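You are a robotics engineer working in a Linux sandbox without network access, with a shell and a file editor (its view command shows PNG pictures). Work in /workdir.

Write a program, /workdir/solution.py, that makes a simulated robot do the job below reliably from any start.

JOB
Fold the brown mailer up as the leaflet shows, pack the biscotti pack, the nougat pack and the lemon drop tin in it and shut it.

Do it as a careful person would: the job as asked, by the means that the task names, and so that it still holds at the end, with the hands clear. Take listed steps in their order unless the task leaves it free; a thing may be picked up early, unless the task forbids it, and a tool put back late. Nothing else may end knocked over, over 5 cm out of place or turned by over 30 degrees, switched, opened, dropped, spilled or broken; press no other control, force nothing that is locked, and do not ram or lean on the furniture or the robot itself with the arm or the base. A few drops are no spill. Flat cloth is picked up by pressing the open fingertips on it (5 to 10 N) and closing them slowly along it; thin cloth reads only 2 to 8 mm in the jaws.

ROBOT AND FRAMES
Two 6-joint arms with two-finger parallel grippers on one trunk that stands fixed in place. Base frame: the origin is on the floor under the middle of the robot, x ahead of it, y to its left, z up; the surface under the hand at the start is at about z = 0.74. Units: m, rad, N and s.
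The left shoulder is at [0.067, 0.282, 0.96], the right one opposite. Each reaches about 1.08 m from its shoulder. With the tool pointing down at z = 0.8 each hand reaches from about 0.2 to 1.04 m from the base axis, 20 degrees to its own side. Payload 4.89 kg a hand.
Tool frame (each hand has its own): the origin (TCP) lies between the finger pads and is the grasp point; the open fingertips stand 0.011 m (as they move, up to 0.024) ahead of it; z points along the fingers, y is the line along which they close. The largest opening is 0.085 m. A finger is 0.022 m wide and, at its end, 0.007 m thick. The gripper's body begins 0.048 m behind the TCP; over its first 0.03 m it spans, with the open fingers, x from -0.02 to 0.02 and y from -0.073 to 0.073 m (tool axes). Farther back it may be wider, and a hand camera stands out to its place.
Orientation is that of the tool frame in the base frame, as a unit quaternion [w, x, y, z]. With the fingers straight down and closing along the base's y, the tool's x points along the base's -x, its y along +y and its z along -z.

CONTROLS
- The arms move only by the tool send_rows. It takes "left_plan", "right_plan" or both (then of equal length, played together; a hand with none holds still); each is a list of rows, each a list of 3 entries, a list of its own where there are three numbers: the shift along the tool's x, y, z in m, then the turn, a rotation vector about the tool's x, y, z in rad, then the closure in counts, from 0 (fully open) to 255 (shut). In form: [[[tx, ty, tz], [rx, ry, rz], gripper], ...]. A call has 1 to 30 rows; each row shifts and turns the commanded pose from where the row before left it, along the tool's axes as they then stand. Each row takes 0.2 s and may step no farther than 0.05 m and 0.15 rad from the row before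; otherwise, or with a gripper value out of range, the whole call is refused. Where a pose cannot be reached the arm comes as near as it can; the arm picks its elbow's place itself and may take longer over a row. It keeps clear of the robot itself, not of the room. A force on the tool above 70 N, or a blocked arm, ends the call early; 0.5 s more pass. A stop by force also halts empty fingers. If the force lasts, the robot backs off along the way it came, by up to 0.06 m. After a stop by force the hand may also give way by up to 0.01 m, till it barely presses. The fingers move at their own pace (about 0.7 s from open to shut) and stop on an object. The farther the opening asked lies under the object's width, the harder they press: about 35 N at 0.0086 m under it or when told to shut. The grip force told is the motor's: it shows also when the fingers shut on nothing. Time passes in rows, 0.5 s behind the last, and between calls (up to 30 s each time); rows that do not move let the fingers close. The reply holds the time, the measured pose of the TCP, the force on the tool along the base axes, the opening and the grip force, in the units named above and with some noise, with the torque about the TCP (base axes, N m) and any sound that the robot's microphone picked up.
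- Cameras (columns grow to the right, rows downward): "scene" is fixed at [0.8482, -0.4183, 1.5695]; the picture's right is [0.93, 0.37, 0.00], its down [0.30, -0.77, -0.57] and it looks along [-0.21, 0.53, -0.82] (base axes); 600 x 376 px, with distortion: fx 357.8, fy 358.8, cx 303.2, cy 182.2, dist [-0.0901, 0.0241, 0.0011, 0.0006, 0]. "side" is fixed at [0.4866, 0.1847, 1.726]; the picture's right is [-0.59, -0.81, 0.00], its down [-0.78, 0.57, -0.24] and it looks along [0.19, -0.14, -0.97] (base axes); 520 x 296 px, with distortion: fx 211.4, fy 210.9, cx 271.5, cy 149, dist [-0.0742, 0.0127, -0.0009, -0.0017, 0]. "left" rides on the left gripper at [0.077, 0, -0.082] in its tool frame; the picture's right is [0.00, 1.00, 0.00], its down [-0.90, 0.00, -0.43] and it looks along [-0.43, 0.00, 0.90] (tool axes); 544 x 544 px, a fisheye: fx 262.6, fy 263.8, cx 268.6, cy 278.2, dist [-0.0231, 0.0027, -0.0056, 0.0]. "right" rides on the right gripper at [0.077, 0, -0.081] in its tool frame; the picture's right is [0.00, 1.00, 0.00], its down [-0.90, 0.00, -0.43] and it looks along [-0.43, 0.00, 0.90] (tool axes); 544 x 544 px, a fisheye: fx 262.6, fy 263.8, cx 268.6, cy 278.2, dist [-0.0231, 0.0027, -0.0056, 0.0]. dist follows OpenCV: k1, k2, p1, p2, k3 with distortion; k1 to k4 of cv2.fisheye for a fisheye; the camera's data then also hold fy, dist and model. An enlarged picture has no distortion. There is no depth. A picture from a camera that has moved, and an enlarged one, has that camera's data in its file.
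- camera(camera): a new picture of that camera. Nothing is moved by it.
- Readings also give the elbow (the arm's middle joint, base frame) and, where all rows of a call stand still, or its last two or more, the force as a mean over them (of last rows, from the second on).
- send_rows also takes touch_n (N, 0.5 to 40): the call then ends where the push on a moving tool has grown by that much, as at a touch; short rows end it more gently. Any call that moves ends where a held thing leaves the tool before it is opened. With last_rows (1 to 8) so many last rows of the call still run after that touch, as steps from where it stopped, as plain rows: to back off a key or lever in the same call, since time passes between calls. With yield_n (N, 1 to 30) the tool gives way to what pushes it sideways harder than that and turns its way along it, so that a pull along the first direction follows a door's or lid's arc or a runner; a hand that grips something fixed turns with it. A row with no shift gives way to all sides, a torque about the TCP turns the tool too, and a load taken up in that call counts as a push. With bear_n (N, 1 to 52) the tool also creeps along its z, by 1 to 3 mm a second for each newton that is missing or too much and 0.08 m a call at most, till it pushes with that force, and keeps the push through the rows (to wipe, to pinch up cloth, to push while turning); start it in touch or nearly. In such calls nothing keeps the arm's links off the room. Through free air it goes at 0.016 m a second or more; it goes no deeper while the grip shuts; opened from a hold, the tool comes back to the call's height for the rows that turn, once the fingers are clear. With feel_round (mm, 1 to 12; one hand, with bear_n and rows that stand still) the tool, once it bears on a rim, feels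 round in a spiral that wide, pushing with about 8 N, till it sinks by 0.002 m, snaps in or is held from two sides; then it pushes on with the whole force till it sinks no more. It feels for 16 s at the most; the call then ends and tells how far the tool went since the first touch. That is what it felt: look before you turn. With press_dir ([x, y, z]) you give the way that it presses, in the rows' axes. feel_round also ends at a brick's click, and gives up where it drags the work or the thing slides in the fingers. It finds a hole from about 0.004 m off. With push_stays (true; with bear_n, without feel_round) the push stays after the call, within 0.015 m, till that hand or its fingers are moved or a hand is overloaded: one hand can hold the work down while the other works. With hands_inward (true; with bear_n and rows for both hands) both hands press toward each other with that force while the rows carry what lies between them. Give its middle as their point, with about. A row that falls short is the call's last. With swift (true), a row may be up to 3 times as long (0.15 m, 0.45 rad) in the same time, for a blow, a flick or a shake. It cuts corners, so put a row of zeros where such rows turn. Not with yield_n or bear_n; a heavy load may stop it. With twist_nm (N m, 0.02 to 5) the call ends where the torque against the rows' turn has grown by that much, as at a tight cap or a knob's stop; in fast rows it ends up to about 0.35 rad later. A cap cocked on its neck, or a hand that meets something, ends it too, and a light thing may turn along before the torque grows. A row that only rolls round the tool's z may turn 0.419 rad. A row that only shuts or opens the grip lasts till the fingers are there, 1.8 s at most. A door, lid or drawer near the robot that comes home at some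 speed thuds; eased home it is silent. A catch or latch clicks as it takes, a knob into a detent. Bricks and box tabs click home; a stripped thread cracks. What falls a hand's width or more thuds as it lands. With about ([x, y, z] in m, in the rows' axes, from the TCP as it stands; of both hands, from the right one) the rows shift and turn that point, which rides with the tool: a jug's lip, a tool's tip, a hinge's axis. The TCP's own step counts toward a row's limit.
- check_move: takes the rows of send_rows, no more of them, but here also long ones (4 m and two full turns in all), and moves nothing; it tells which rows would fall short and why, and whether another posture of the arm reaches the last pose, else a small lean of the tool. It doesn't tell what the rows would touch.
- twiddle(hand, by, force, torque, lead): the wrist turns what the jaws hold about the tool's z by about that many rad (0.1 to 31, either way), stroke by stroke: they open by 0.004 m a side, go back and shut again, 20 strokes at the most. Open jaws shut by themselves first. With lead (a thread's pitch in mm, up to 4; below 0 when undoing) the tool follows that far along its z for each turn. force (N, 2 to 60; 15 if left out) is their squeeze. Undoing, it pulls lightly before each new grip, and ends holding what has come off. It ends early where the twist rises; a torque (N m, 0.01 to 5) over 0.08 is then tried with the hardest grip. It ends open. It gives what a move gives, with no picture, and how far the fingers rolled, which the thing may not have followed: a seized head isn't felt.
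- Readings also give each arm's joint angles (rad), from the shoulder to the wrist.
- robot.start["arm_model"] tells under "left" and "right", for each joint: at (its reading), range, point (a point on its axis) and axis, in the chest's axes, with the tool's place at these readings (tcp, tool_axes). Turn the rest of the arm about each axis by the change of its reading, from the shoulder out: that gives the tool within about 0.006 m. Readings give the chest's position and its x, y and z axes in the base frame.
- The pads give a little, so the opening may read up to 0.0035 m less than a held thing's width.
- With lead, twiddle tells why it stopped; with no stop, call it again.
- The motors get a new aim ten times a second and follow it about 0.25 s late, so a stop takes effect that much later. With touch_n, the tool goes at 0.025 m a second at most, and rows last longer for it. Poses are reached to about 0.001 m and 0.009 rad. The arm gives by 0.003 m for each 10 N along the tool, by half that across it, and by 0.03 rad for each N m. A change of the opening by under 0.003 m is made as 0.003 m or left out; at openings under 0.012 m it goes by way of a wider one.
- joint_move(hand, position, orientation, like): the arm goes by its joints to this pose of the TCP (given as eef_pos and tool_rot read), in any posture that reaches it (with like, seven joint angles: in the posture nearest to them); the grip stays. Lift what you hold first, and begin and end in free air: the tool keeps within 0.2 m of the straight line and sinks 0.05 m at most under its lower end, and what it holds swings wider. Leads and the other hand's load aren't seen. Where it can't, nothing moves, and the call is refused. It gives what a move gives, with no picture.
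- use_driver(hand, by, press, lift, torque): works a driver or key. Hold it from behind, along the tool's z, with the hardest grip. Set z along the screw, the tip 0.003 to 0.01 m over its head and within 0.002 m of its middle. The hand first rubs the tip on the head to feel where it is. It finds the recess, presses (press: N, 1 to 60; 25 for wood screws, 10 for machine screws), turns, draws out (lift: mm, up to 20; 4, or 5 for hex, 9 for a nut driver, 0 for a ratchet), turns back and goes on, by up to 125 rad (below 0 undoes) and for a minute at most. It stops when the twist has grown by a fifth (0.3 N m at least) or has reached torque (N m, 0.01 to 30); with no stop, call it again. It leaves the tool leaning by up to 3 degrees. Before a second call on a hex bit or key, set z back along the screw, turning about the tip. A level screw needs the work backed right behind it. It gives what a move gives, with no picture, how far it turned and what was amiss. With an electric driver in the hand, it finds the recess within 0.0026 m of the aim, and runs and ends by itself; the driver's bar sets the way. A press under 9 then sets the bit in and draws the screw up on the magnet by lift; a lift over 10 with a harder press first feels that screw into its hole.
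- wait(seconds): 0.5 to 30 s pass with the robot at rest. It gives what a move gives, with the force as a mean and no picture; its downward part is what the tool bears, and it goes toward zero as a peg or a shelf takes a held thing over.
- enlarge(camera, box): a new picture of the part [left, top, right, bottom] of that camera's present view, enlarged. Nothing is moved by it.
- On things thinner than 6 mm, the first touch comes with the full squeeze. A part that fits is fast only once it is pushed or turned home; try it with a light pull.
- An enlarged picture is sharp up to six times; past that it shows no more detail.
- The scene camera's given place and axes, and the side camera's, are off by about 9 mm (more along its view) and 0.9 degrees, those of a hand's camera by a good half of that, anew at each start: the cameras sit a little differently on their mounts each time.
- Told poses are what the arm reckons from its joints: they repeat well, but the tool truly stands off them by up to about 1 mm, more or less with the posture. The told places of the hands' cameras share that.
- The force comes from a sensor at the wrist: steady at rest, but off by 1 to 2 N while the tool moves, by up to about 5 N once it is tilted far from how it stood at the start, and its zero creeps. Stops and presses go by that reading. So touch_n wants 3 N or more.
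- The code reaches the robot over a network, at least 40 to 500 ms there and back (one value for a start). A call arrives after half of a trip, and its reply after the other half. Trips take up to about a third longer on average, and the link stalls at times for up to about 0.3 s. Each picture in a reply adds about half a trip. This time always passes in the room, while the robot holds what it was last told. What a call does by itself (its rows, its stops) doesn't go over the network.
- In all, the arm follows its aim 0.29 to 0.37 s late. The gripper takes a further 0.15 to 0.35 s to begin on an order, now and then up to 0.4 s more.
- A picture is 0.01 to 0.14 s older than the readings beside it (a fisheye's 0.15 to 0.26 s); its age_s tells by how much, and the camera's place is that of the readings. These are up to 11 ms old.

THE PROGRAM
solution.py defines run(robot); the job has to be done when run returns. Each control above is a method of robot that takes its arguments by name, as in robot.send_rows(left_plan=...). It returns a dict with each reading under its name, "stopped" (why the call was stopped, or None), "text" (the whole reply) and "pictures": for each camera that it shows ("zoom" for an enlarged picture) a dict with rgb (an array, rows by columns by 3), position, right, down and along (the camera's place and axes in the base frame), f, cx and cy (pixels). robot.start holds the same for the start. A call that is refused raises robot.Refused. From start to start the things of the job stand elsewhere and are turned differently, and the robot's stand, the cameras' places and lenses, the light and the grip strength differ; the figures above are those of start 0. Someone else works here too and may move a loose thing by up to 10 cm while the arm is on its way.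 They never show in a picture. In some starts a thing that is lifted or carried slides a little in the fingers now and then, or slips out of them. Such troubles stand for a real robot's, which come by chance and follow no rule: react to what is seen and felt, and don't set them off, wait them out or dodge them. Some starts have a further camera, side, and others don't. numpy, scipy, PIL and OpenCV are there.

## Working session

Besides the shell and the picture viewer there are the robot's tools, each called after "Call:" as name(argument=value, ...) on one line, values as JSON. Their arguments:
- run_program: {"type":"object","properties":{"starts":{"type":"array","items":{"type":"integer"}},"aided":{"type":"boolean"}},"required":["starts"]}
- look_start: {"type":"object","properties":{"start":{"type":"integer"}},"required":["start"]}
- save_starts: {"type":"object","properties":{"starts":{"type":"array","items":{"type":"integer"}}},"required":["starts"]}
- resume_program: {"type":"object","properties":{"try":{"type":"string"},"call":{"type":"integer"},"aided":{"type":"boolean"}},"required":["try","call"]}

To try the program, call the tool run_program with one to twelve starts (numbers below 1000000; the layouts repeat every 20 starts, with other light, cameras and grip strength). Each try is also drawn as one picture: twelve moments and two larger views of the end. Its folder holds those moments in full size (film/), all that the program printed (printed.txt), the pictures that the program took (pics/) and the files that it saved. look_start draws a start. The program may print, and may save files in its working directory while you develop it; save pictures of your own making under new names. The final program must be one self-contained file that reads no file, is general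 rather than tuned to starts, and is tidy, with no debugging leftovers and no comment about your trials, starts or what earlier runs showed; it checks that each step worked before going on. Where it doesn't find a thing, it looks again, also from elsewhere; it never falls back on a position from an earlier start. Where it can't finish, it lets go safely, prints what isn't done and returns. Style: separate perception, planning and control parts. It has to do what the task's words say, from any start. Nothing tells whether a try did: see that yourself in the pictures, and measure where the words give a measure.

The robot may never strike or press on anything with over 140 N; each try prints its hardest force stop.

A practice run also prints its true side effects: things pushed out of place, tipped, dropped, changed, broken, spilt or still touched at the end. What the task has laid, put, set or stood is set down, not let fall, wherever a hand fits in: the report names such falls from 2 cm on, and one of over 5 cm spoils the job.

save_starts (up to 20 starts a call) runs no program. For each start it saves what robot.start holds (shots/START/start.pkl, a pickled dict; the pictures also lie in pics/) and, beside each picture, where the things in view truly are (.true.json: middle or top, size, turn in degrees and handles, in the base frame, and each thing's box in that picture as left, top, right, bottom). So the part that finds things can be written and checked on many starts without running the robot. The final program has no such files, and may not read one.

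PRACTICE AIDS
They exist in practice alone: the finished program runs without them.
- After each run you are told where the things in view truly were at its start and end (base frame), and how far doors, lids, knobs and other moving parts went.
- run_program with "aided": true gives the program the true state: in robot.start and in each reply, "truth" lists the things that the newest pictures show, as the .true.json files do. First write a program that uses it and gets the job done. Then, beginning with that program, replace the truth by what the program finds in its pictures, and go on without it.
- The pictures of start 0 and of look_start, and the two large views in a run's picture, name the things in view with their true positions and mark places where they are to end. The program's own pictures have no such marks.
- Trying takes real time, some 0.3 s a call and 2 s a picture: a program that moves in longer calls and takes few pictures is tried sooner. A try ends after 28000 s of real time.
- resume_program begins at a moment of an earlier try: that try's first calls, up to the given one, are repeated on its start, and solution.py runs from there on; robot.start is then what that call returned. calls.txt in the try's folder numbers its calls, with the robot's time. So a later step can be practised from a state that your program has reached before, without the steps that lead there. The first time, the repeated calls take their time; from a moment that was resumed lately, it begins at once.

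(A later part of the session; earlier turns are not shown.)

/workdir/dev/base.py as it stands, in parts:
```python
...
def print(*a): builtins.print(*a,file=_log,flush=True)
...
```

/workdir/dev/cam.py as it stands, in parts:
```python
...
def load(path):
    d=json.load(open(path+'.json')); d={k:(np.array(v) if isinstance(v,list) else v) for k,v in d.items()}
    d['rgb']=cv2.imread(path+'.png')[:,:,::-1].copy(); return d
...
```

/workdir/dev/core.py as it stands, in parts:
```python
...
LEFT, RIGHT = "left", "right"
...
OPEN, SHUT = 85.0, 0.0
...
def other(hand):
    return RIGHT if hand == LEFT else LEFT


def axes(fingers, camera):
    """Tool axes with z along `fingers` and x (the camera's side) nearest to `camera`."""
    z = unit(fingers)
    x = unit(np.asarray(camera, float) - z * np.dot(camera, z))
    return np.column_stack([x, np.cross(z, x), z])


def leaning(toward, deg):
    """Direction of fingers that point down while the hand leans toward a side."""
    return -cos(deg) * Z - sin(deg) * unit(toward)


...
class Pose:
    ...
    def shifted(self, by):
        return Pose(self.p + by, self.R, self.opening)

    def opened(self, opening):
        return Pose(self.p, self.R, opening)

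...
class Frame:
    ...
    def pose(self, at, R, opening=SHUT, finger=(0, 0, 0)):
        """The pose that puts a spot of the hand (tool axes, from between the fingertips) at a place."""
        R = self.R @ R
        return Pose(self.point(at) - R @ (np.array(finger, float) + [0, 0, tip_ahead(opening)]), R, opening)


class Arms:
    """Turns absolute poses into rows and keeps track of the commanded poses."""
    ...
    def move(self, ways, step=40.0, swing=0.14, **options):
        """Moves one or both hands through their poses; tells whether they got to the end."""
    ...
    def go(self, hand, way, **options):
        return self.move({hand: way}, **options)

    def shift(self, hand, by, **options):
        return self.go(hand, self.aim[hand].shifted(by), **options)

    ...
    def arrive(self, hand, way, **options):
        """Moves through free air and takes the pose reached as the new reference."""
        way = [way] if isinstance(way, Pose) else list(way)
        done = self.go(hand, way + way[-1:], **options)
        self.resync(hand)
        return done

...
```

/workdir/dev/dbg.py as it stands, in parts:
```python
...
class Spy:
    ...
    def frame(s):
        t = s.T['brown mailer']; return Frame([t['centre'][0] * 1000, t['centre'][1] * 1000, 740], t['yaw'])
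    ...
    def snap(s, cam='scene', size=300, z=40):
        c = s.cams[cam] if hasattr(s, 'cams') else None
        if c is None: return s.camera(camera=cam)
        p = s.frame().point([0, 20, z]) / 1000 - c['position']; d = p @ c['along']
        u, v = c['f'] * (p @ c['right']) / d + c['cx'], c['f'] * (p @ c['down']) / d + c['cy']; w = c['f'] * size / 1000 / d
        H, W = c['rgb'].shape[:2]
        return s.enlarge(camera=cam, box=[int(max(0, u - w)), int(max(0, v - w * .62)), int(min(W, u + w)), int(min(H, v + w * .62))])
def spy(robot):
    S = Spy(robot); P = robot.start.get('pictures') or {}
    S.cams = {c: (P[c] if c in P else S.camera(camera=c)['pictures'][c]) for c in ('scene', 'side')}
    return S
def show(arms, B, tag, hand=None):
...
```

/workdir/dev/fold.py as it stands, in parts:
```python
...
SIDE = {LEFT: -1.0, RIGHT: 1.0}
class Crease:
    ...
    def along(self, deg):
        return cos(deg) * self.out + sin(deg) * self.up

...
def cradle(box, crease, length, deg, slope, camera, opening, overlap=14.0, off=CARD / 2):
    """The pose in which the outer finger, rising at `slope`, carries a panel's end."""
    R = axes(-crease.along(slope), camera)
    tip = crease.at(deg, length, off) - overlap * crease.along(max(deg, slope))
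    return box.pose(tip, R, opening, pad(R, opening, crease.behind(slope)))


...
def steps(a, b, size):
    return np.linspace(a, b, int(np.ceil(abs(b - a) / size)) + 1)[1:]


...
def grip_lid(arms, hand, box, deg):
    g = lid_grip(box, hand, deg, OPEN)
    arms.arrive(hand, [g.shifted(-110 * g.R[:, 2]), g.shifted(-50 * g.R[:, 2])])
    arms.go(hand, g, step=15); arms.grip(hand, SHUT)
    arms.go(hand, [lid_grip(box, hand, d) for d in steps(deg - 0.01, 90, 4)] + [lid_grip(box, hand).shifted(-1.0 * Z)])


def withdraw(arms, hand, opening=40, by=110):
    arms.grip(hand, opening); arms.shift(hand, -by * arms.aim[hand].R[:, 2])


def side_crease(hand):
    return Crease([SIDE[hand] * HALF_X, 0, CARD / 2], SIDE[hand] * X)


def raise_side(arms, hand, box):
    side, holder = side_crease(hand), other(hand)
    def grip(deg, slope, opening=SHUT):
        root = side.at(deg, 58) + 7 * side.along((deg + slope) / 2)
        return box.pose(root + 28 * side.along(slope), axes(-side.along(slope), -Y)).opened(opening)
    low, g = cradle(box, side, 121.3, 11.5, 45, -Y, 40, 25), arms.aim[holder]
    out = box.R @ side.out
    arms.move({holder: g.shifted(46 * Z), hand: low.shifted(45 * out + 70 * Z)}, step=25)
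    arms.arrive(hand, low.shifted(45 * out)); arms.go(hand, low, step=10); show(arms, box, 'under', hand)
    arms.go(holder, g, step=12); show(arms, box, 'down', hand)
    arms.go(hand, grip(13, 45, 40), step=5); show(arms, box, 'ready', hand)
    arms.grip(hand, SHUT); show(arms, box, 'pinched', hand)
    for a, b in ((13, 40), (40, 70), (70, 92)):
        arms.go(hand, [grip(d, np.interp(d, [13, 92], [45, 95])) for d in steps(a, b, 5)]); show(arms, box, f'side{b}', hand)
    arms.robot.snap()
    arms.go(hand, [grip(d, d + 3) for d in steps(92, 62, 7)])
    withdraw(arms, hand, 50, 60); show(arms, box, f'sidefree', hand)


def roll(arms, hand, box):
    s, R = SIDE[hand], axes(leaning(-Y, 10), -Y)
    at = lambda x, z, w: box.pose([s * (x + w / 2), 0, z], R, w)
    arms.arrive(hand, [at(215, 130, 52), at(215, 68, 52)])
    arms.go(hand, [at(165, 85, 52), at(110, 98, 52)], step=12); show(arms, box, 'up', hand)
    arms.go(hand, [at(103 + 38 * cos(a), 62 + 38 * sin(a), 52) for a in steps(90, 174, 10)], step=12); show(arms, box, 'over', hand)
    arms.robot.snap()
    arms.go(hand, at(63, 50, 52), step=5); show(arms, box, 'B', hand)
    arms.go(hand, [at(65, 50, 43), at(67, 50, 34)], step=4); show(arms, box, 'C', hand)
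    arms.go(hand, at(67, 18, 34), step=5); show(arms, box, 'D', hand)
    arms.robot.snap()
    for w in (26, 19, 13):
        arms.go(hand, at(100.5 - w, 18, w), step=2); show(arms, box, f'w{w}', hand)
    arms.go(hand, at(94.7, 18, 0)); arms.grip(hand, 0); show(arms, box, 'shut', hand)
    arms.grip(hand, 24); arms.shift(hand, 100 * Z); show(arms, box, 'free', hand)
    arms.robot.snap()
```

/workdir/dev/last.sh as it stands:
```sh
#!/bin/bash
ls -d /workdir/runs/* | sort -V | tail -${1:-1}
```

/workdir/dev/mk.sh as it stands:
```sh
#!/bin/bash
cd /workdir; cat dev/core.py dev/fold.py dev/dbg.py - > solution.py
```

```bash
cd /workdir; ls runs/00[2-4]*/pics | head -40; python3 - <<'E'
import json
d=json.load(open('shots/18/pics/000_scene.true.json'))
for t in d['things']: print({k:v for k,v in t.items() if k!='box'})
E
```

```text
runs/002_start14/pics:
000_left.json
000_left.png
000_right.json
000_right.png
000_scene.json
000_scene.png
000_side.json
000_side.png
001_zoom.json
001_zoom.png
004_right.json
004_right.png
007_zoom.json
007_zoom.png
009_right.json
009_right.png
011_zoom.json
011_zoom.png

runs/003_start14/pics:
000_left.json
000_left.png
000_right.json
000_right.png
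000_scene.json
000_scene.png
000_side.json
000_side.png
003_zoom.json
003_zoom.png
004_zoom.json
004_zoom.png
005_zoom.json
005_zoom.png
008_right.json
008_right.png
009_zoom.json
009_zoom.png
012_zoom.json
{'name': 'brown mailer', 'centre': [0.635, -0.072, 0.741], 'size': [0.196, 0.108, 0.003], 'yaw': -94.0, 'tilt': 0, 'foot_top_z': [0.74, 0.743]}
{'name': 'biscotti pack', 'centre': [0.548, 0.277, 0.751], 'size': [0.115, 0.038, 0.022], 'yaw': -170.0, 'tilt': 0, 'foot_top_z': [0.74, 0.762]}
{'name': 'brown mailer inside', 'top': [0.639, -0.072, 0.743], 'size': [0.152, 0.081], 'yaw': -94.0}
{'name': 'nougat pack', 'centre': [0.763, 0.211, 0.749], 'size': [0.115, 0.03, 0.018], 'yaw': 21.0, 'tilt': 0, 'foot_top_z': [0.74, 0.758]}
{'name': 'lemon drop tin', 'centre': [0.506, -0.341, 0.75], 'size': [0.046, 0.046, 0.021], 'yaw': -153.0, 'tilt': 0, 'foot_top_z': [0.74, 0.761]}
{'name': 'brown mailer left inner wall', 'centre': [0.648, 0.119, 0.741], 'handles': [[0.649, 0.14, 0.741]], 'moves': 'turns', 'axis': [1.0, -0.07, 0.0], 'pivot': [0.646, 0.091, 0.741], 'now': 0.0, 'shut_open': [90.0, 0.0]}
{'name': 'brown mailer left wall top', 'centre': [0.646, 0.088, 0.741], 'moves': 'turns', 'axis': [1.0, -0.07, 0.0], 'pivot': [0.645, 0.084, 0.741], 'now': 0.0, 'shut_open': [90.0, 0.0]}
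{'name': 'brown mailer right front ear', 'centre': [0.545, -0.185, 0.741], 'handles': [[0.548, -0.203, 0.741]], 'moves': 'turns', 'axis': [-1.0, 0.07, 0.0], 'pivot': [0.545, -0.161, 0.741], 'now': -0.0, 'shut_open': [90.0, 0.0]}
{'name': 'brown mailer left front ear', 'centre': [0.561, 0.052, 0.741], 'handles': [[0.567, 0.07, 0.741]], 'moves': 'turns', 'axis': [1.0, -0.07, 0.0], 'pivot': [0.558, 0.029, 0.741], 'now': -0.0, 'shut_open': [90.0, 0.0]}
{'name': 'brown mailer left outer wall', 'centre': [0.643, 0.055, 0.741], 'moves': 'turns', 'axis': [1.0, -0.07, 0.0], 'pivot': [0.641, 0.026, 0.741], 'now': -0.0, 'shut_open': [90.0, 0.0]}
{'name': 'brown mailer right outer wall', 'centre': [0.626, -0.199, 0.741], 'moves': 'turns', 'axis': [-1.0, 0.07, 0.0], 'pivot': [0.628, -0.17, 0.741], 'now': -0.0, 'shut_open': [90.0, 0.0]}
{'name': 'brown mailer right wall top', 'centre': [0.624, -0.231, 0.741], 'moves': 'turns', 'axis': [-1.0, 0.07, 0.0], 'pivot': [0.624, -0.228, 0.741], 'now': 0.0, 'shut_open': [90.0, 0.0]}
{'name': 'brown mailer front wall', 'centre': [0.552, -0.066, 0.741], 'moves': 'turns', 'axis': [0.07, 1.0, 0.0], 'pivot': [0.581, -0.068, 0.741], 'now': 0.0, 'shut_open': [90.0, 0.0]}
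{'name': 'brown mailer right inner wall', 'centre': [0.622, -0.263, 0.741], 'handles': [[0.62, -0.284, 0.741]], 'moves': 'turns', 'axis': [-1.0, 0.07, 0.0], 'pivot': [0.624, -0.235, 0.741], 'now': 0.0, 'shut_open': [90.0, 0.0]}
{'name': 'brown mailer left back ear', 'centre': [0.724, 0.041, 0.741], 'handles': [[0.722, 0.059, 0.741]], 'moves': 'turns', 'axis': [1.0, -0.07, 0.0], 'pivot': [0.725, 0.017, 0.741], 'now': 0.0, 'shut_open': [90.0, 0.0]}
{'name': 'brown mailer right back ear', 'centre': [0.708, -0.196, 0.741], 'handles': [[0.703, -0.214, 0.741]], 'moves': 'turns', 'axis': [-1.0, 0.07, 0.0], 'pivot': [0.712, -0.172, 0.741], 'now': 0.0, 'shut_open': [90.0, 0.0]}
```

```bash
cd /workdir; python3 dev/mont.py runs/002_start14 'pics/*zoom.png' 2 1500 2>&1 | tail -2 || true; cat dev/mont.py; python3 - <<'E'
import json
d=json.load(open('shots/18/pics/000_side.true.json'))
for t in d['things']:
    if 'lid' in t['name'] or 'tuck' in t['name'] or 'back wall' in t['name'] or 'leaf' in t['name']: print({k:v for k,v in t.items() if k!='box'})
E
```

```text
              ~~~~~~~~~~~~~~~~~~~~~~~~~~~~~~~~~~^^^
IndexError: list index out of range
import sys,glob,cv2,numpy as np,subprocess
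# mont.py [run|-] pattern cols width [slice]
run=sys.argv[1]
if run=='-': run=subprocess.check_output('/workdir/dev/last.sh').decode().strip()
else: run=glob.glob(f'/workdir/runs/{run}*')[0]
fs=sorted(glob.glob(f'{run}/{sys.argv[2]}'),key=lambda f:(int(''.join(c for c in f.split('/')[-1].split('_')[0] if c.isdigit()) or 0),f))
if len(sys.argv)>5: fs=eval('fs['+sys.argv[5]+']')
cols=int(sys.argv[3]); w=int(sys.argv[4]); ims=[]
for f in fs:
    im=cv2.imread(f); im=cv2.resize(im,(w,int(im.shape[0]*w/im.shape[1])),interpolation=cv2.INTER_AREA if w<im.shape[1] else cv2.INTER_CUBIC)
    cv2.putText(im,f.split('/')[-1][:-4],(3,14),0,0.45,(0,255,255)); ims.append(im)
rows=[]
for i in range(0,len(ims),cols):
    r=ims[i:i+cols]; h=max(a.shape[0] for a in r)
    r=[np.pad(a,((0,h-a.shape[0]),(0,0),(0,0))) for a in r]+[np.zeros((h,w,3),np.uint8)]*(cols-len(r)); rows.append(np.hstack(r))
cv2.imwrite('/workdir/tmp/a.png',np.vstack(rows)); print(len(fs),'pictures')
```

View /workdir/tmp/a.png

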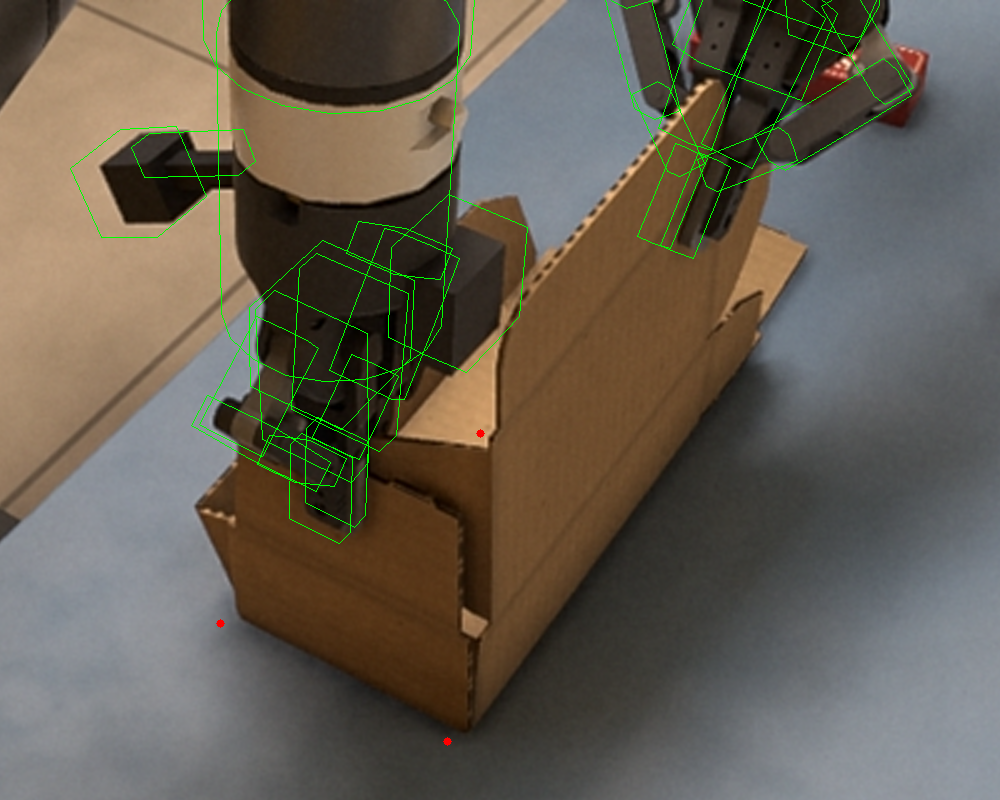

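```bash
cd /workdir; python3 dev/mont.py 002 'pics/*zoom.png' 2 800
```

```text
3 pictures
```

View /workdir/tmp/a.png

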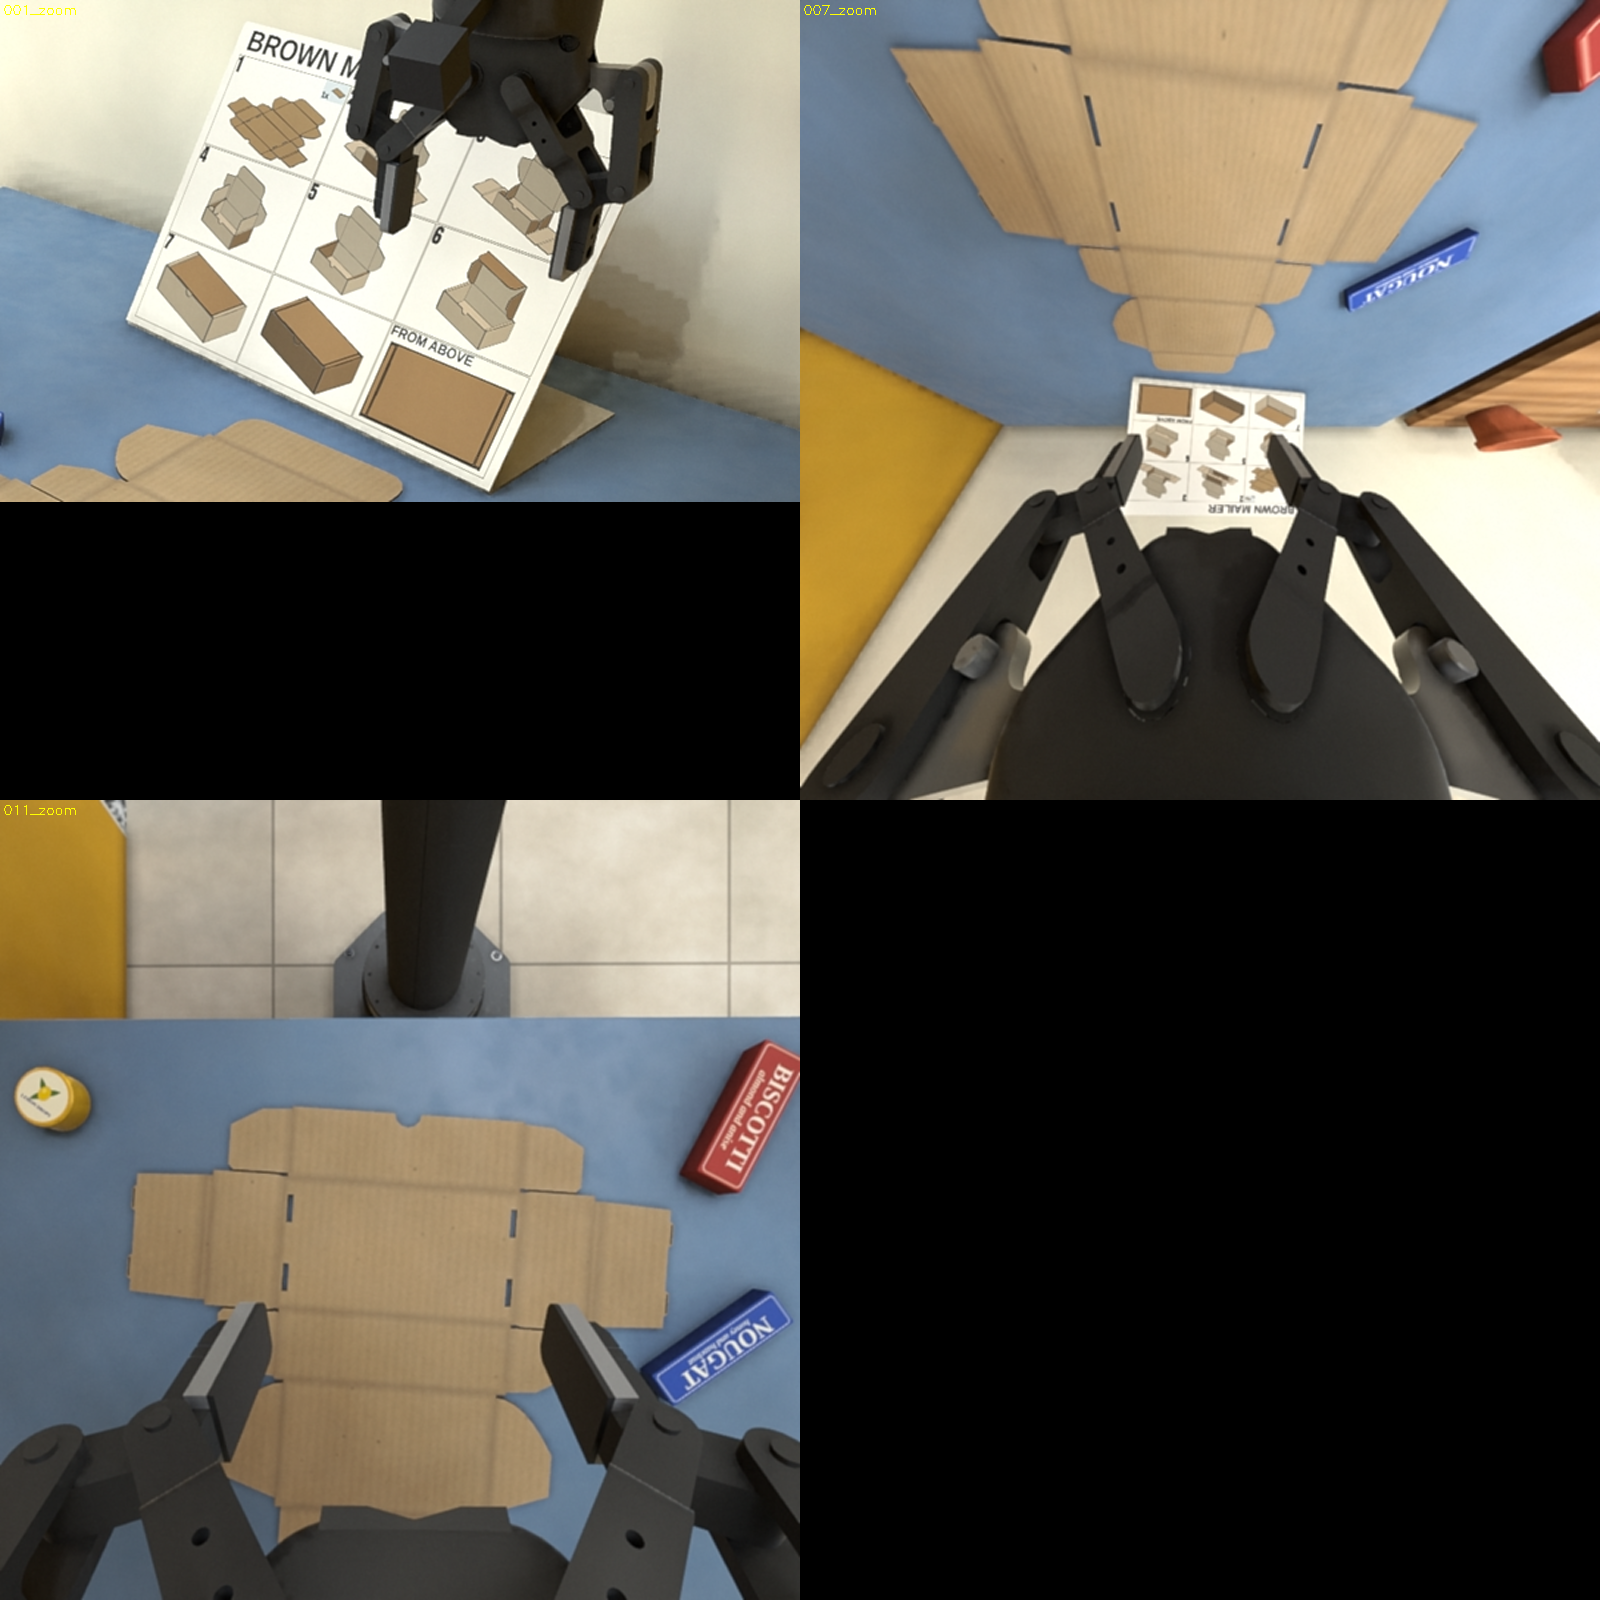

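```bash
cd /workdir; python3 - <<'E'
import re
s=open('dev/fold.py').read()
i=s.index('def raise_side'); s=s[:i]+'''def raise_side(arms, hand, box):
    side, holder = side_crease(hand), other(hand)
    def grip(deg, slope, opening=SHUT):
        root = side.at(deg, 58) + 7 * side.along((deg + slope) / 2)
        return box.pose(root + 28 * side.along(slope), axes(-side.along(slope), -Y)).opened(opening)
    low, g = cradle(box, side, 121.3, 11.5, 45, -Y, 40, 25), arms.aim[holder]
    out = box.R @ side.out
    arms.move({holder: g.shifted(box.R @ [0, 6, 38]), hand: low.shifted(45 * out + 70 * Z)}, step=25)
    arms.arrive(hand, low.shifted(45 * out)); arms.go(hand, low, step=10); show(arms, box, 'under', hand)
    arms.go(holder, g, step=12); show(arms, box, 'down', hand)
    arms.go(hand, grip(13, 45, 40), step=5)
    arms.grip(hand, SHUT); show(arms, box, 'pinched', hand)
    for a, b in ((13, 50), (50, 92)):
        arms.go(hand, [grip(d, np.interp(d, [13, 92], [45, 95])) for d in steps(a, b, 5)]); show(arms, box, f'side{b}', hand)
    arms.go(hand, [grip(d, d + 3) for d in steps(92, 62, 7)])
    withdraw(arms, hand, 50, 60); show(arms, box, f'sidefree', hand)


def roll(arms, hand, box, lean=10):
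    s, R = SIDE[hand], axes(leaning(-Y, lean), -Y)
    at = lambda x, z, w: box.pose([s * (x + w / 2), 0, z], R, w)
    arms.arrive(hand, [at(215, 130, 80), at(215, 68, 80)])
    arms.go(hand, [at(165, 82, 80), at(110, 96, 80)], step=12); show(arms, box, 'up', hand)
    arms.go(hand, [at(92, 90, 80), at(78, 76, 80)], step=8); show(arms, box, 'over1', hand)
    arms.go(hand, [at(73, 62, 80)], step=8); show(arms, box, 'over2', hand)
    arms.go(hand, at(73, 50, 80), step=5); show(arms, box, 'B', hand)
    arms.robot.snap()
    for x, z, w in ((72, 49, 65), (71, 48, 50), (70, 46, 38), (70, 36, 33), (70, 20, 32)):
        arms.go(hand, at(x, z, w), step=4); show(arms, box, f'C{z} {w}', hand)
    arms.robot.snap()
    for w in (24, 18, 13):
        arms.go(hand, at(100.5 - w, 20, w), step=2); show(arms, box, f'w{w}', hand)
    arms.go(hand, at(94.7, 20, 0)); arms.grip(hand, 0); show(arms, box, 'shut', hand)
    arms.robot.snap()
    arms.grip(hand, 24); arms.shift(hand, 100 * Z); show(arms, box, 'free', hand)
    arms.robot.snap()
'''
open('dev/fold.py','w').write(s)
E
dev/mk.sh <<'E'
def run(robot):
    S = spy(robot); A = Arms(S); B = S.frame(); A.aim[LEFT].opening = 0
    raise_side(A, RIGHT, B)
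    roll(A, RIGHT, B, 0)
E
```

```text
(no output)
```

Call:
resume_program(try="runs/020_start18", call=100, aided=true)

```text
start 18: the program ran to its end; ended at 235 s after 34 calls; force stops 0; side effects: treat box front is still touched; picture: runs/022_start18/film.png
truly, at the start (base frame, m): brown mailer middle [0.635, -0.072, 0.741], turned -94.0 degrees; biscotti pack middle [0.548, 0.277, 0.751], turned -170.0 degrees; brown mailer inside top [0.639, -0.072, 0.743], turned -94.0 degrees; nougat pack middle [0.763, 0.211, 0.749], turned 21.0 degrees; lemon drop tin middle [0.506, -0.341, 0.75], turned -153.0 degrees; brown mailer left inner wall middle [0.648, 0.119, 0.741], turned to 0.0 degrees (shut 90.0, open 0.0); brown mailer left wall top middle [0.646, 0.088, 0.741], turned to 0.0 degrees (shut 90.0, open 0.0); brown mailer right front ear middle [0.545, -0.185, 0.741], turned to -0.0 degrees (shut 90.0, open 0.0); brown mailer left front ear middle [0.561, 0.052, 0.741], turned to -0.0 degrees (shut 90.0, open 0.0); brown mailer left outer wall middle [0.643, 0.055, 0.741], turned to -0.0 degrees (shut 90.0, open 0.0); brown mailer right outer wall middle [0.626, -0.199, 0.741], turned to -0.0 degrees (shut 90.0, open 0.0); brown mailer right wall top middle [0.624, -0.231, 0.741], turned to 0.0 degrees (shut 90.0, open 0.0); brown mailer front wall middle [0.552, -0.066, 0.741], turned to 0.0 degrees (shut 90.0, open 0.0); brown mailer right inner wall middle [0.622, -0.263, 0.741], turned to 0.0 degrees (shut 90.0, open 0.0); brown mailer left back ear middle [0.724, 0.041, 0.741], turned to 0.0 degrees (shut 90.0, open 0.0); brown mailer right back ear middle [0.708, -0.196, 0.741], turned to 0.0 degrees (shut 90.0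, open 0.0)
truly, at the end (base frame, m): brown mailer middle [0.574, -0.062, 0.742], turned -88.0 degrees; biscotti pack middle [0.548, 0.277, 0.751], turned -170.0 degrees; brown mailer inside top [0.578, -0.062, 0.744], turned -88.0 degrees; nougat pack middle [0.763, 0.211, 0.749], turned 21.0 degrees; lemon drop tin middle [0.506, -0.341, 0.75], turned -153.0 degrees; brown mailer front wall middle [0.52, -0.064, 0.772], turned to 89.1 degrees (shut 90.0, open 0.0); brown mailer left front ear middle [0.515, 0.055, 0.77], turned to -1.2 degrees (shut 90.0, open 0.0); brown mailer right inner wall middle [0.578, -0.177, 0.811], turned to 64.1 degrees (shut 90.0, open 0.0); brown mailer right wall top middle [0.579, -0.199, 0.79], turned to 29.2 degrees (shut 90.0, open 0.0); brown mailer left outer wall middle [0.569, 0.066, 0.742], turned to 0.5 degrees (shut 90.0, open 0.0); brown mailer right front ear middle [0.546, -0.16, 0.771], turned to 85.4 degrees (shut 90.0, open 0.0); brown mailer right back ear middle [0.626, -0.165, 0.777], turned to 64.6 degrees (shut 90.0, open 0.0); brown mailer right lid wing middle [0.685, -0.166, 0.839], turned to 1.3 degrees (shut 90.0, open 0.0); brown mailer right outer wall middle [0.578, -0.179, 0.765], turned to 48.9 degrees (shut 90.0, open 0.0); brown mailer left wall top middle [0.568, 0.098, 0.742], turned to 0.0 degrees (shut 90.0, open 0.0); brown mailer back wall middle [0.642, -0.06, 0.767], turned to 61.6 degrees (shut 90.0, open 0.0)
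truly, parts that move: brown mailer left inner wall turns from 90 (shut) to 0 (open) degrees: 0 at the start, 0 to 0 on the way, -0 at the end; brown mailer left wall top turns from 90 (shut) to 0 (open) degrees: 0 at the start, 0 to 0 on the way, 0 at the end; brown mailer right front ear turns from 90 (shut) to 0 (open) degrees: -0 at the start, -1.3 to 139.1 on the way, 85.4 at the end; brown mailer left front ear turns from 90 (shut) to 0 (open) degrees: -0 at the start, -1.3 to -0 on the way, -1.2 at the end; brown mailer left outer wall turns from 90 (shut) to 0 (open) degrees: -0 at the start, -0 to 0.6 on the way, 0.5 at the end; brown mailer right outer wall turns from 90 (shut) to 0 (open) degrees: -0 at the start, -0 to 90.5 on the way, 48.9 at the end; brown mailer right wall top turns from 90 (shut) to 0 (open) degrees: 0 at the start, 0 to 60.4 on the way, 29.2 at the end; brown mailer front wall turns from 90 (shut) to 0 (open) degrees: 0 at the start, 0 to 89.7 on the way, 89.1 at the end
```

```bash
cd /workdir; cat runs/022_start18/log.txt | cut -c1-200; python3 dev/mont.py - 'pics/*zoom.png' 2 700 -4:
```

```text
  5 under      R[185.9   0.7  20.9] w40 F[ 1.1  1.  -2.2] LF[-1.3 -0.4 -0.1] box[0. 2.] 0 tilt21 | b=64 f=69 RbE=61 RfE=70 Rout=3
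  6 down       R[185.9   0.5  20.6] w40 F[ 0.6  0.5 -2.4] LF[-0.6  0.3  0.6] box[0. 0.] 0 tilt1 | b=64 f=89 RbE=61 RfE=70 Rin=3 Rout=7 Rtop=4
  8 pinched    R[180.9   0.7  38.1] w3 F[ 1.2  1.3 -2.1] LF[-0.9 -1.   0.8] box[0. 0.] 0 tilt1 | b=64 f=89 RbE=61 RfE=70 Rin=16 Rout=13 Rtop=17
  9 side50     R[150.2   0.9  78.2] w3 F[ 2.   0.6 -0.8] LF[-1.5 -0.  -0.2] box[0. 0.] 0 tilt1 | b=62 f=89 RbE=64 RfE=85 Rin=8 Rout=49 Rtop=11
 10 side92     R[93.8  0.8 94.7] w3 F[ 3.5 -0.1  0.7] LF[-2.9  0.   0.5] box[0. 0.] 0 tilt1 | b=60 f=89 RbE=90 RfE=90 Rout=90 Rtop=5
 13 sidefree   R[167.4   0.6 142. ] w51 F[-0.5  0.9 -1.8] LF[-0.3  0.1  0.1] box[ 1. -0.] 0 tilt1 | b=60 f=89 RbE=62 Rin=2 Rout=42 Rtop=4
 15 up         R[150.    0.6  96.3] w80 F[ 0.3 -0.1 -0.8] LF[-0.4  0.   0.3] box[ 1. -0.] 0 tilt1 | b=60 f=89 RbE=87 RfE=89 Rin=6 Rout=86 Rtop=8
 16 over1      R[117.6   1.2  78.6] w81 F[-0.7 -0.5  3.3] LF[-1.1 -0.7 -1. ] box[0. 0.] 0 | b=60 f=89 RbE=93 RfE=90 Rin=16 Rout=90 Rtop=41
 17 over2      R[111.9   1.   65. ] w82 F[-0.3 -0.3  3.5] LF[-0.8 -0.1 -1.7] box[0. 0.] 0 | b=60 f=89 RbE=97 RfE=90 Rin=26 Rout=90 Rtop=60
 18 B          R[111.9   0.7  53.5] w83 F[-1.8  0.5  4.7] LF[ 0.3  0.3 -2.2] box[0. 0.] 0 | b=60 f=90 RbE=87 RfE=89 Rin=65 Rout=84 Rtop=50
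 20 C49 65     R[104.    1.1  51.3] w68 F[-0.8  0.1  2.6] LF[ 0.6  0.6 -1.6] box[0. 0.] 0 | b=60 f=89 RbE=86 RfE=89 Rin=74 Rout=85 Rtop=46
 21 C48 50     R[95.5  0.8 49.5] w52 F[-0.2 -0.4  2.8] LF[ 0.4 -0.  -1.6] box[0. 0.] 0 | b=60 f=89 RbE=87 RfE=89 Rin=82 Rout=86 Rtop=44
 22 C46 38     R[88.3  1.  47.8] w40 F[-0.5  0.2  3. ] LF[ 0.3  0.1 -1.7] box[ 1. -0.] 0 | b=60 f=89 RbE=88 RfE=89 Rin=85 Rout=86 Rtop=43
 23 C36 33     R[85.3  1.  40.1] w36 F[-1.7 -1.   8.8] LF[ 1.2  0.5 -3.1] box[ 1. -0.] 0 | b=60 f=90 RbE=90 RfE=89 Rin=100 Rout=89 Rtop=39
 24 C20 32     R[83.1  1.2 33.3] w42 F[-5.9 -4.8 27.2] LF[ 2.4  1.3 -3.7] box[ 1. -0.] 0 | b=61 f=89 RbE=90 RfE=89 Rin=107 Rout=89 Rtop=36
 26 w24        R[83.4  1.3 33.1] w42 F[-11.   -4.4  26.2] LF[ 3.4  1.1 -3. ] box[ 1. -0.] 0 | b=61 f=89 RbE=90 RfE=89 Rin=108 Rout=89 Rtop=36
 27 w18        R[84.6  1.5 32.9] w42 F[-16.6  -4.2  25.4] LF[ 7.   1.6 -3.1] box[2. 1.] 0 | b=61 f=89 RbE=90 RfE=89 Rin=109 Rout=89 Rtop=36
 28 w13        R[86.1  1.7 33. ] w42 F[-20.2  -3.8  25.7] LF[10.9  2.7 -3.8] box[3. 1.] 0 | b=61 f=89 RbE=90 RfE=89 Rin=109 Rout=89 Rtop=36
 30 shut       R[86.9  1.6 33.2] w42 F[-20.8  -4.2  25.8] LF[13.3  3.2 -4.3] box[4. 1.] 0 | b=62 f=89 RbE=89 RfE=89 Rin=109 Rout=89 Rtop=36
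  STOP 33 stopped in row 3 (right hand): the held thing left the tool; the commanded pose is now the measured one
 33 free       R[ 95.    0.8 110.9] w22 F[-0.4  0.1 -0.3] LF[ 0.1 -0.3  0.6] box[ 1. -0.] 0 tilt1 | b=62 f=89 RbE=65 RfE=86 Rin=64 Rout=49 Rtop=29
4 pictures
```

View /workdir/tmp/a.png

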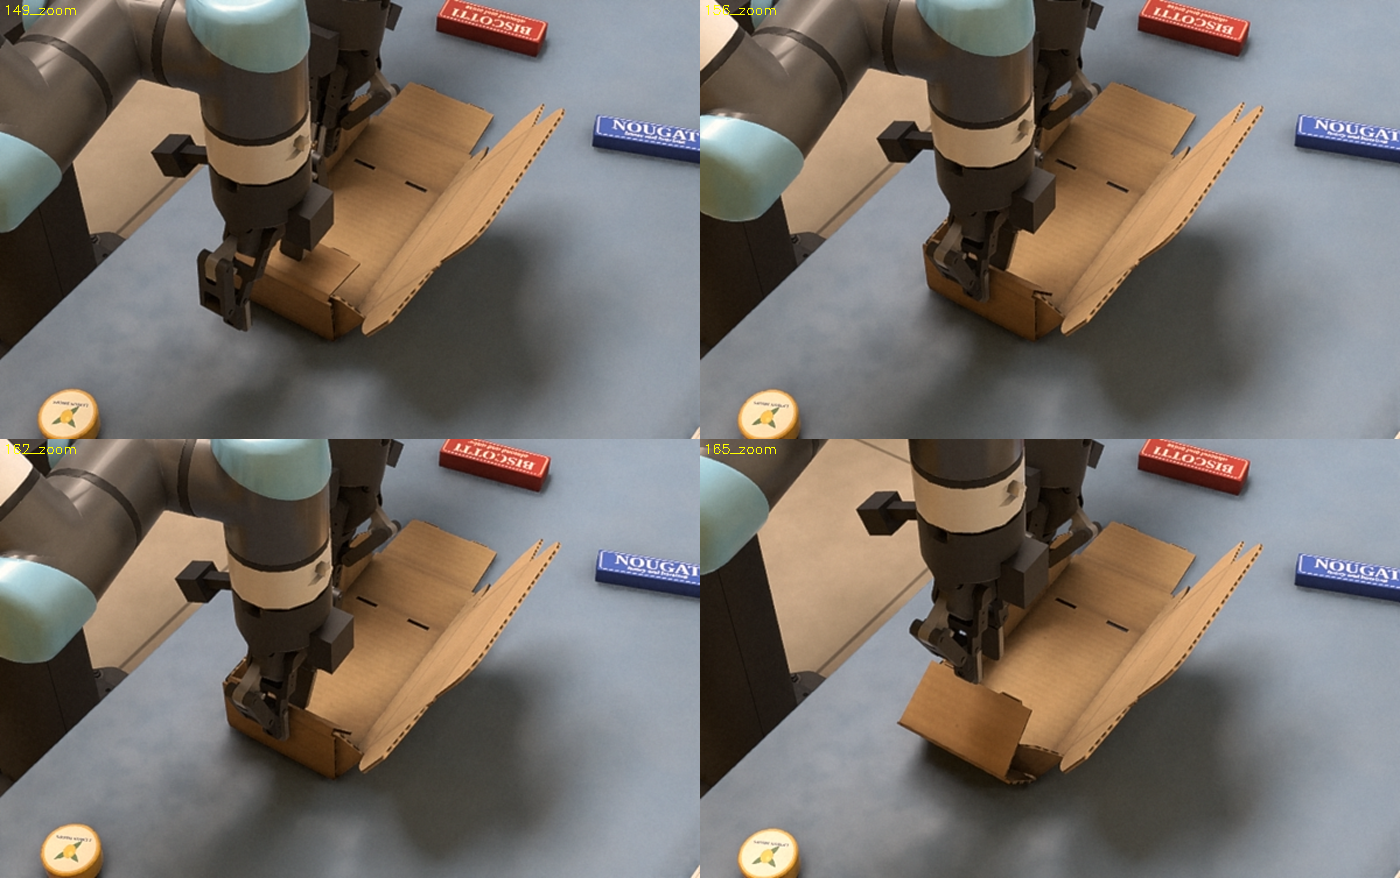

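```bash
cd /workdir; grep -n "" runs/022_start18/calls.txt | sed -n 110,118p | cut -c1-150
dev/mk.sh <<'E'
def run(robot):
    S = spy(robot); A = Arms(S); B = S.frame(); A.aim[LEFT].opening = 0
    A.shift(RIGHT, B.R @ [60, 0, 30])
    withdraw(A, LEFT, 30, 100); show(A, B, 'let', LEFT)
    grip_lid(A, LEFT, B, 60); B = S.frame(); show(A, B, 'grip', LEFT)
    roll(A, RIGHT, B, 10)
E
```

```text
110:110 204.5 s send_rows
111:111 206.3 s send_rows
112:112 208.0 s send_rows
113:113 209.1 s send_rows
114:114 211.2 s send_rows
115:115 214.0 s send_rows
116:116 215.9 s send_rows
117:117 217.0 s send_rows
118:118 218.3 s send_rows
```

Call:
resume_program(try="runs/022_start18", call=113, aided=true)

```text
start 18: the program ran to its end; ended at 249 s after 30 calls; force stops 0; side effects: treat box lid is still touched; treat box flap is still touched; picture: runs/023_start18/film.png
truly, at the start (base frame, m): brown mailer middle [0.635, -0.072, 0.741], turned -94.0 degrees; biscotti pack middle [0.548, 0.277, 0.751], turned -170.0 degrees; brown mailer inside top [0.639, -0.072, 0.743], turned -94.0 degrees; nougat pack middle [0.763, 0.211, 0.749], turned 21.0 degrees; lemon drop tin middle [0.506, -0.341, 0.75], turned -153.0 degrees; brown mailer left inner wall middle [0.648, 0.119, 0.741], turned to 0.0 degrees (shut 90.0, open 0.0); brown mailer left wall top middle [0.646, 0.088, 0.741], turned to 0.0 degrees (shut 90.0, open 0.0); brown mailer right front ear middle [0.545, -0.185, 0.741], turned to -0.0 degrees (shut 90.0, open 0.0); brown mailer left front ear middle [0.561, 0.052, 0.741], turned to -0.0 degrees (shut 90.0, open 0.0); brown mailer left outer wall middle [0.643, 0.055, 0.741], turned to -0.0 degrees (shut 90.0, open 0.0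); brown mailer right outer wall middle [0.626, -0.199, 0.741], turned to -0.0 degrees (shut 90.0, open 0.0); brown mailer right wall top middle [0.624, -0.231, 0.741], turned to 0.0 degrees (shut 90.0, open 0.0); brown mailer front wall middle [0.552, -0.066, 0.741], turned to 0.0 degrees (shut 90.0, open 0.0); brown mailer right inner wall middle [0.622, -0.263, 0.741], turned to 0.0 degrees (shut 90.0, open 0.0); brown mailer left back ear middle [0.724, 0.041, 0.741], turned to 0.0 degrees (shut 90.0, open 0.0); brown mailer right back ear middle [0.708, -0.196, 0.741], turned to 0.0 degrees (shut 90.0, open 0.0)
truly, at the end (base frame, m): brown mailer middle [0.569, -0.061, 0.742], turned -88.0 degrees; biscotti pack middle [0.548, 0.277, 0.751], turned -170.0 degrees; brown mailer inside top [0.573, -0.061, 0.743], turned -88.0 degrees; nougat pack middle [0.763, 0.211, 0.749], turned 21.0 degrees; lemon drop tin middle [0.506, -0.341, 0.75], turned -153.0 degrees; brown mailer left lid wing middle [0.625, 0.049, 0.852], turned to 0.0 degrees (shut 90.0, open 0.0); brown mailer right lid wing middle [0.632, -0.167, 0.852], turned to 1.3 degrees (shut 90.0, open 0.0); brown mailer tuck flap middle [0.629, -0.059, 0.929], turned to -0.1 degrees (shut 90.0, open 0.0); brown mailer lid middle [0.629, -0.059, 0.852], turned to 5.2 degrees (shut 90.0, open 0.0); brown mailer right front ear middle [0.535, -0.168, 0.772], turned to 64.2 degrees (shut 90.0, open 0.0); brown mailer right back ear middle [0.609, -0.167, 0.771], turned to 60.5 degrees (shut 90.0, open 0.0); brown mailer right outer wall middle [0.573, -0.188, 0.749], turned to 15.8 degrees (shut 90.0, open 0.0); brown mailer left back ear middle [0.621, 0.059, 0.769], turned to -1.1 degrees (shut 90.0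, open 0.0); brown mailer right wall top middle [0.575, -0.219, 0.758], turned to 4.0 degrees (shut 90.0, open 0.0); brown mailer right inner wall middle [0.576, -0.248, 0.77], turned to 2.3 degrees (shut 90.0, open 0.0); brown mailer back wall middle [0.625, -0.059, 0.771], turned to 84.4 degrees (shut 90.0, open 0.0)
truly, parts that move: brown mailer left inner wall turns from 90 (shut) to 0 (open) degrees: 0 at the start, 0 to 0 on the way, -0 at the end; brown mailer left wall top turns from 90 (shut) to 0 (open) degrees: 0 at the start, 0 to 0 on the way, 0 at the end; brown mailer right front ear turns from 90 (shut) to 0 (open) degrees: -0 at the start, -0 to 90.1 on the way, 64.2 at the end; brown mailer left front ear turns from 90 (shut) to 0 (open) degrees: -0 at the start, -1.3 to -0 on the way, -1.2 at the end; brown mailer left outer wall turns from 90 (shut) to 0 (open) degrees: -0 at the start, -0 to 0.6 on the way, 0.5 at the end; brown mailer right outer wall turns from 90 (shut) to 0 (open) degrees: -0 at the start, -0 to 90.5 on the way, 15.8 at the end; brown mailer right wall top turns from 90 (shut) to 0 (open) degrees: 0 at the start, 0 to 16.7 on the way, 4 at the end; brown mailer front wall turns from 90 (shut) to 0 (open) degrees: 0 at the start, 0 to 89.3 on the way, 80.5 at the end
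```

```bash
cd /workdir; cat runs/023_start18/log.txt | cut -c1-200; python3 dev/mont.py - 'film/*.png' 3 500 1:7
```

```text
  5 let        L[-82.7 -54.6 133.1] w30 F[ 0.2 -0.3 -0.2] RF[-0.4  0.6 -1.4] box[0. 0.] 0 | f=81 Rin=2 Rtop=4
  9 grip       L[-56.3  60.6 143.4] w3 F[ 0.7 -0.3  1.8] RF[-0.6  0.9 -1.6] box[0. 0.] 0 | b=84 lid=6 Rin=2 Rtop=4
 11 up         R[149.5  -0.6  96.4] w80 F[-0.6 -0.4 -0.4] LF[-0.5 -0.9  2.1] box[-1.  0.] 0 | b=84 lid=6 RbE=60 RfE=70 Rin=2 Rout=16 Rtop=4
 12 over1      R[118.3   0.   76.4] w80 F[-0.1 -0.5 -1. ] LF[ 0.1 -0.7  2.9] box[-1.  0.] 0 | f=81 lid=6 RbE=60 RfE=70 Rin=2 Rout=16 Rtop=4
 13 over2      R[113.3   0.2  62.5] w80 F[-0.7 -0.5 -0.8] LF[ 0.5 -0.5  3.3] box[-1.  0.] 0 | b=84 f=81 lid=5 RbE=60 RfE=70 Rin=2 Rout=16 Rtop=4
 14 B          R[112.5  -0.3  50.9] w80 F[-0.6 -0.2 -0.7] LF[-0.6 -0.7  1.8] box[-1.  0.] 0 | b=84 f=81 lid=5 RbE=60 RfE=70 Rin=2 Rout=16 Rtop=4
 16 C49 65     R[104.7  -0.   49.5] w66 F[-0.8 -0.7 -0.3] LF[-0.9 -1.3  4.2] box[-1.  0.] 0 | b=84 f=81 lid=5 RbE=60 RfE=70 Rin=2 Rout=16 Rtop=4
 17 C48 50     R[95.9 -0.2 48.2] w50 F[-0.1 -0.1 -1.2] LF[ 0.8 -0.2  2.7] box[-1.  1.] 0 | b=84 f=81 lid=5 RbE=60 RfE=70 Rin=2 Rout=16 Rtop=4
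 18 C46 38     R[89.5 -0.5 46.4] w38 F[-0.3 -0.4 -0.8] LF[-0.3 -0.8  2.5] box[-1.  1.] 0 | b=84 f=81 lid=5 RbE=60 RfE=70 Rin=2 Rout=16 Rtop=4
 19 C36 33     R[86.8  0.4 36.6] w32 F[-0.6 -0.5 -0.7] LF[ 0.3 -0.6  2.5] box[-1.  0.] 0 | b=84 f=80 lid=5 RbE=60 RfE=69 Rin=2 Rout=16 Rtop=4
 20 C20 32     R[86.2 -0.5 20.2] w32 F[-0.7 -0.4 -0.4] LF[-0.8 -0.8  2.1] box[-1.  1.] 0 | b=84 f=80 lid=5 RbE=60 RfE=69 Rin=2 Rout=16 Rtop=4
 22 w24        R[88.5 -0.1 19.6] w24 F[-0.8 -0.5 -0.4] LF[ 0.7 -0.6  2.5] box[-1.  1.] 0 | b=84 f=80 lid=5 RbE=60 RfE=67 Rin=2 Rout=16 Rtop=4
 23 w18        R[91.8 -0.1 20.1] w18 F[-0.6 -0.8 -0.7] LF[ 0.7 -0.6  2.3] box[-1.  1.] 0 | b=84 f=80 lid=5 RbE=60 RfE=67 Rin=2 Rout=16 Rtop=4
 24 w13        R[94.  -0.  20.1] w12 F[-0.4 -0.8 -0.4] LF[ 0.4 -0.6  1.9] box[-1.  1.] 0 | b=84 f=80 lid=5 RbE=60 RfE=67 Rin=2 Rout=16 Rtop=4
 26 shut       R[94.  -0.2 20.3] w0 F[-0.5 -0.9 -0.5] LF[-0.8 -0.9  3.1] box[-1.  1.] 0 | b=84 f=80 lid=5 RbE=60 RfE=67 Rin=2 Rout=16 Rtop=4
 29 free       R[ 94.5  -0.6 120.2] w24 F[-1.1 -0.5 -0.8] LF[-0.8 -0.7  2.7] box[-1.  1.] 0 | b=84 lid=5 RbE=60 RfE=64 Rin=2 Rout=16 Rtop=4
6 pictures
```

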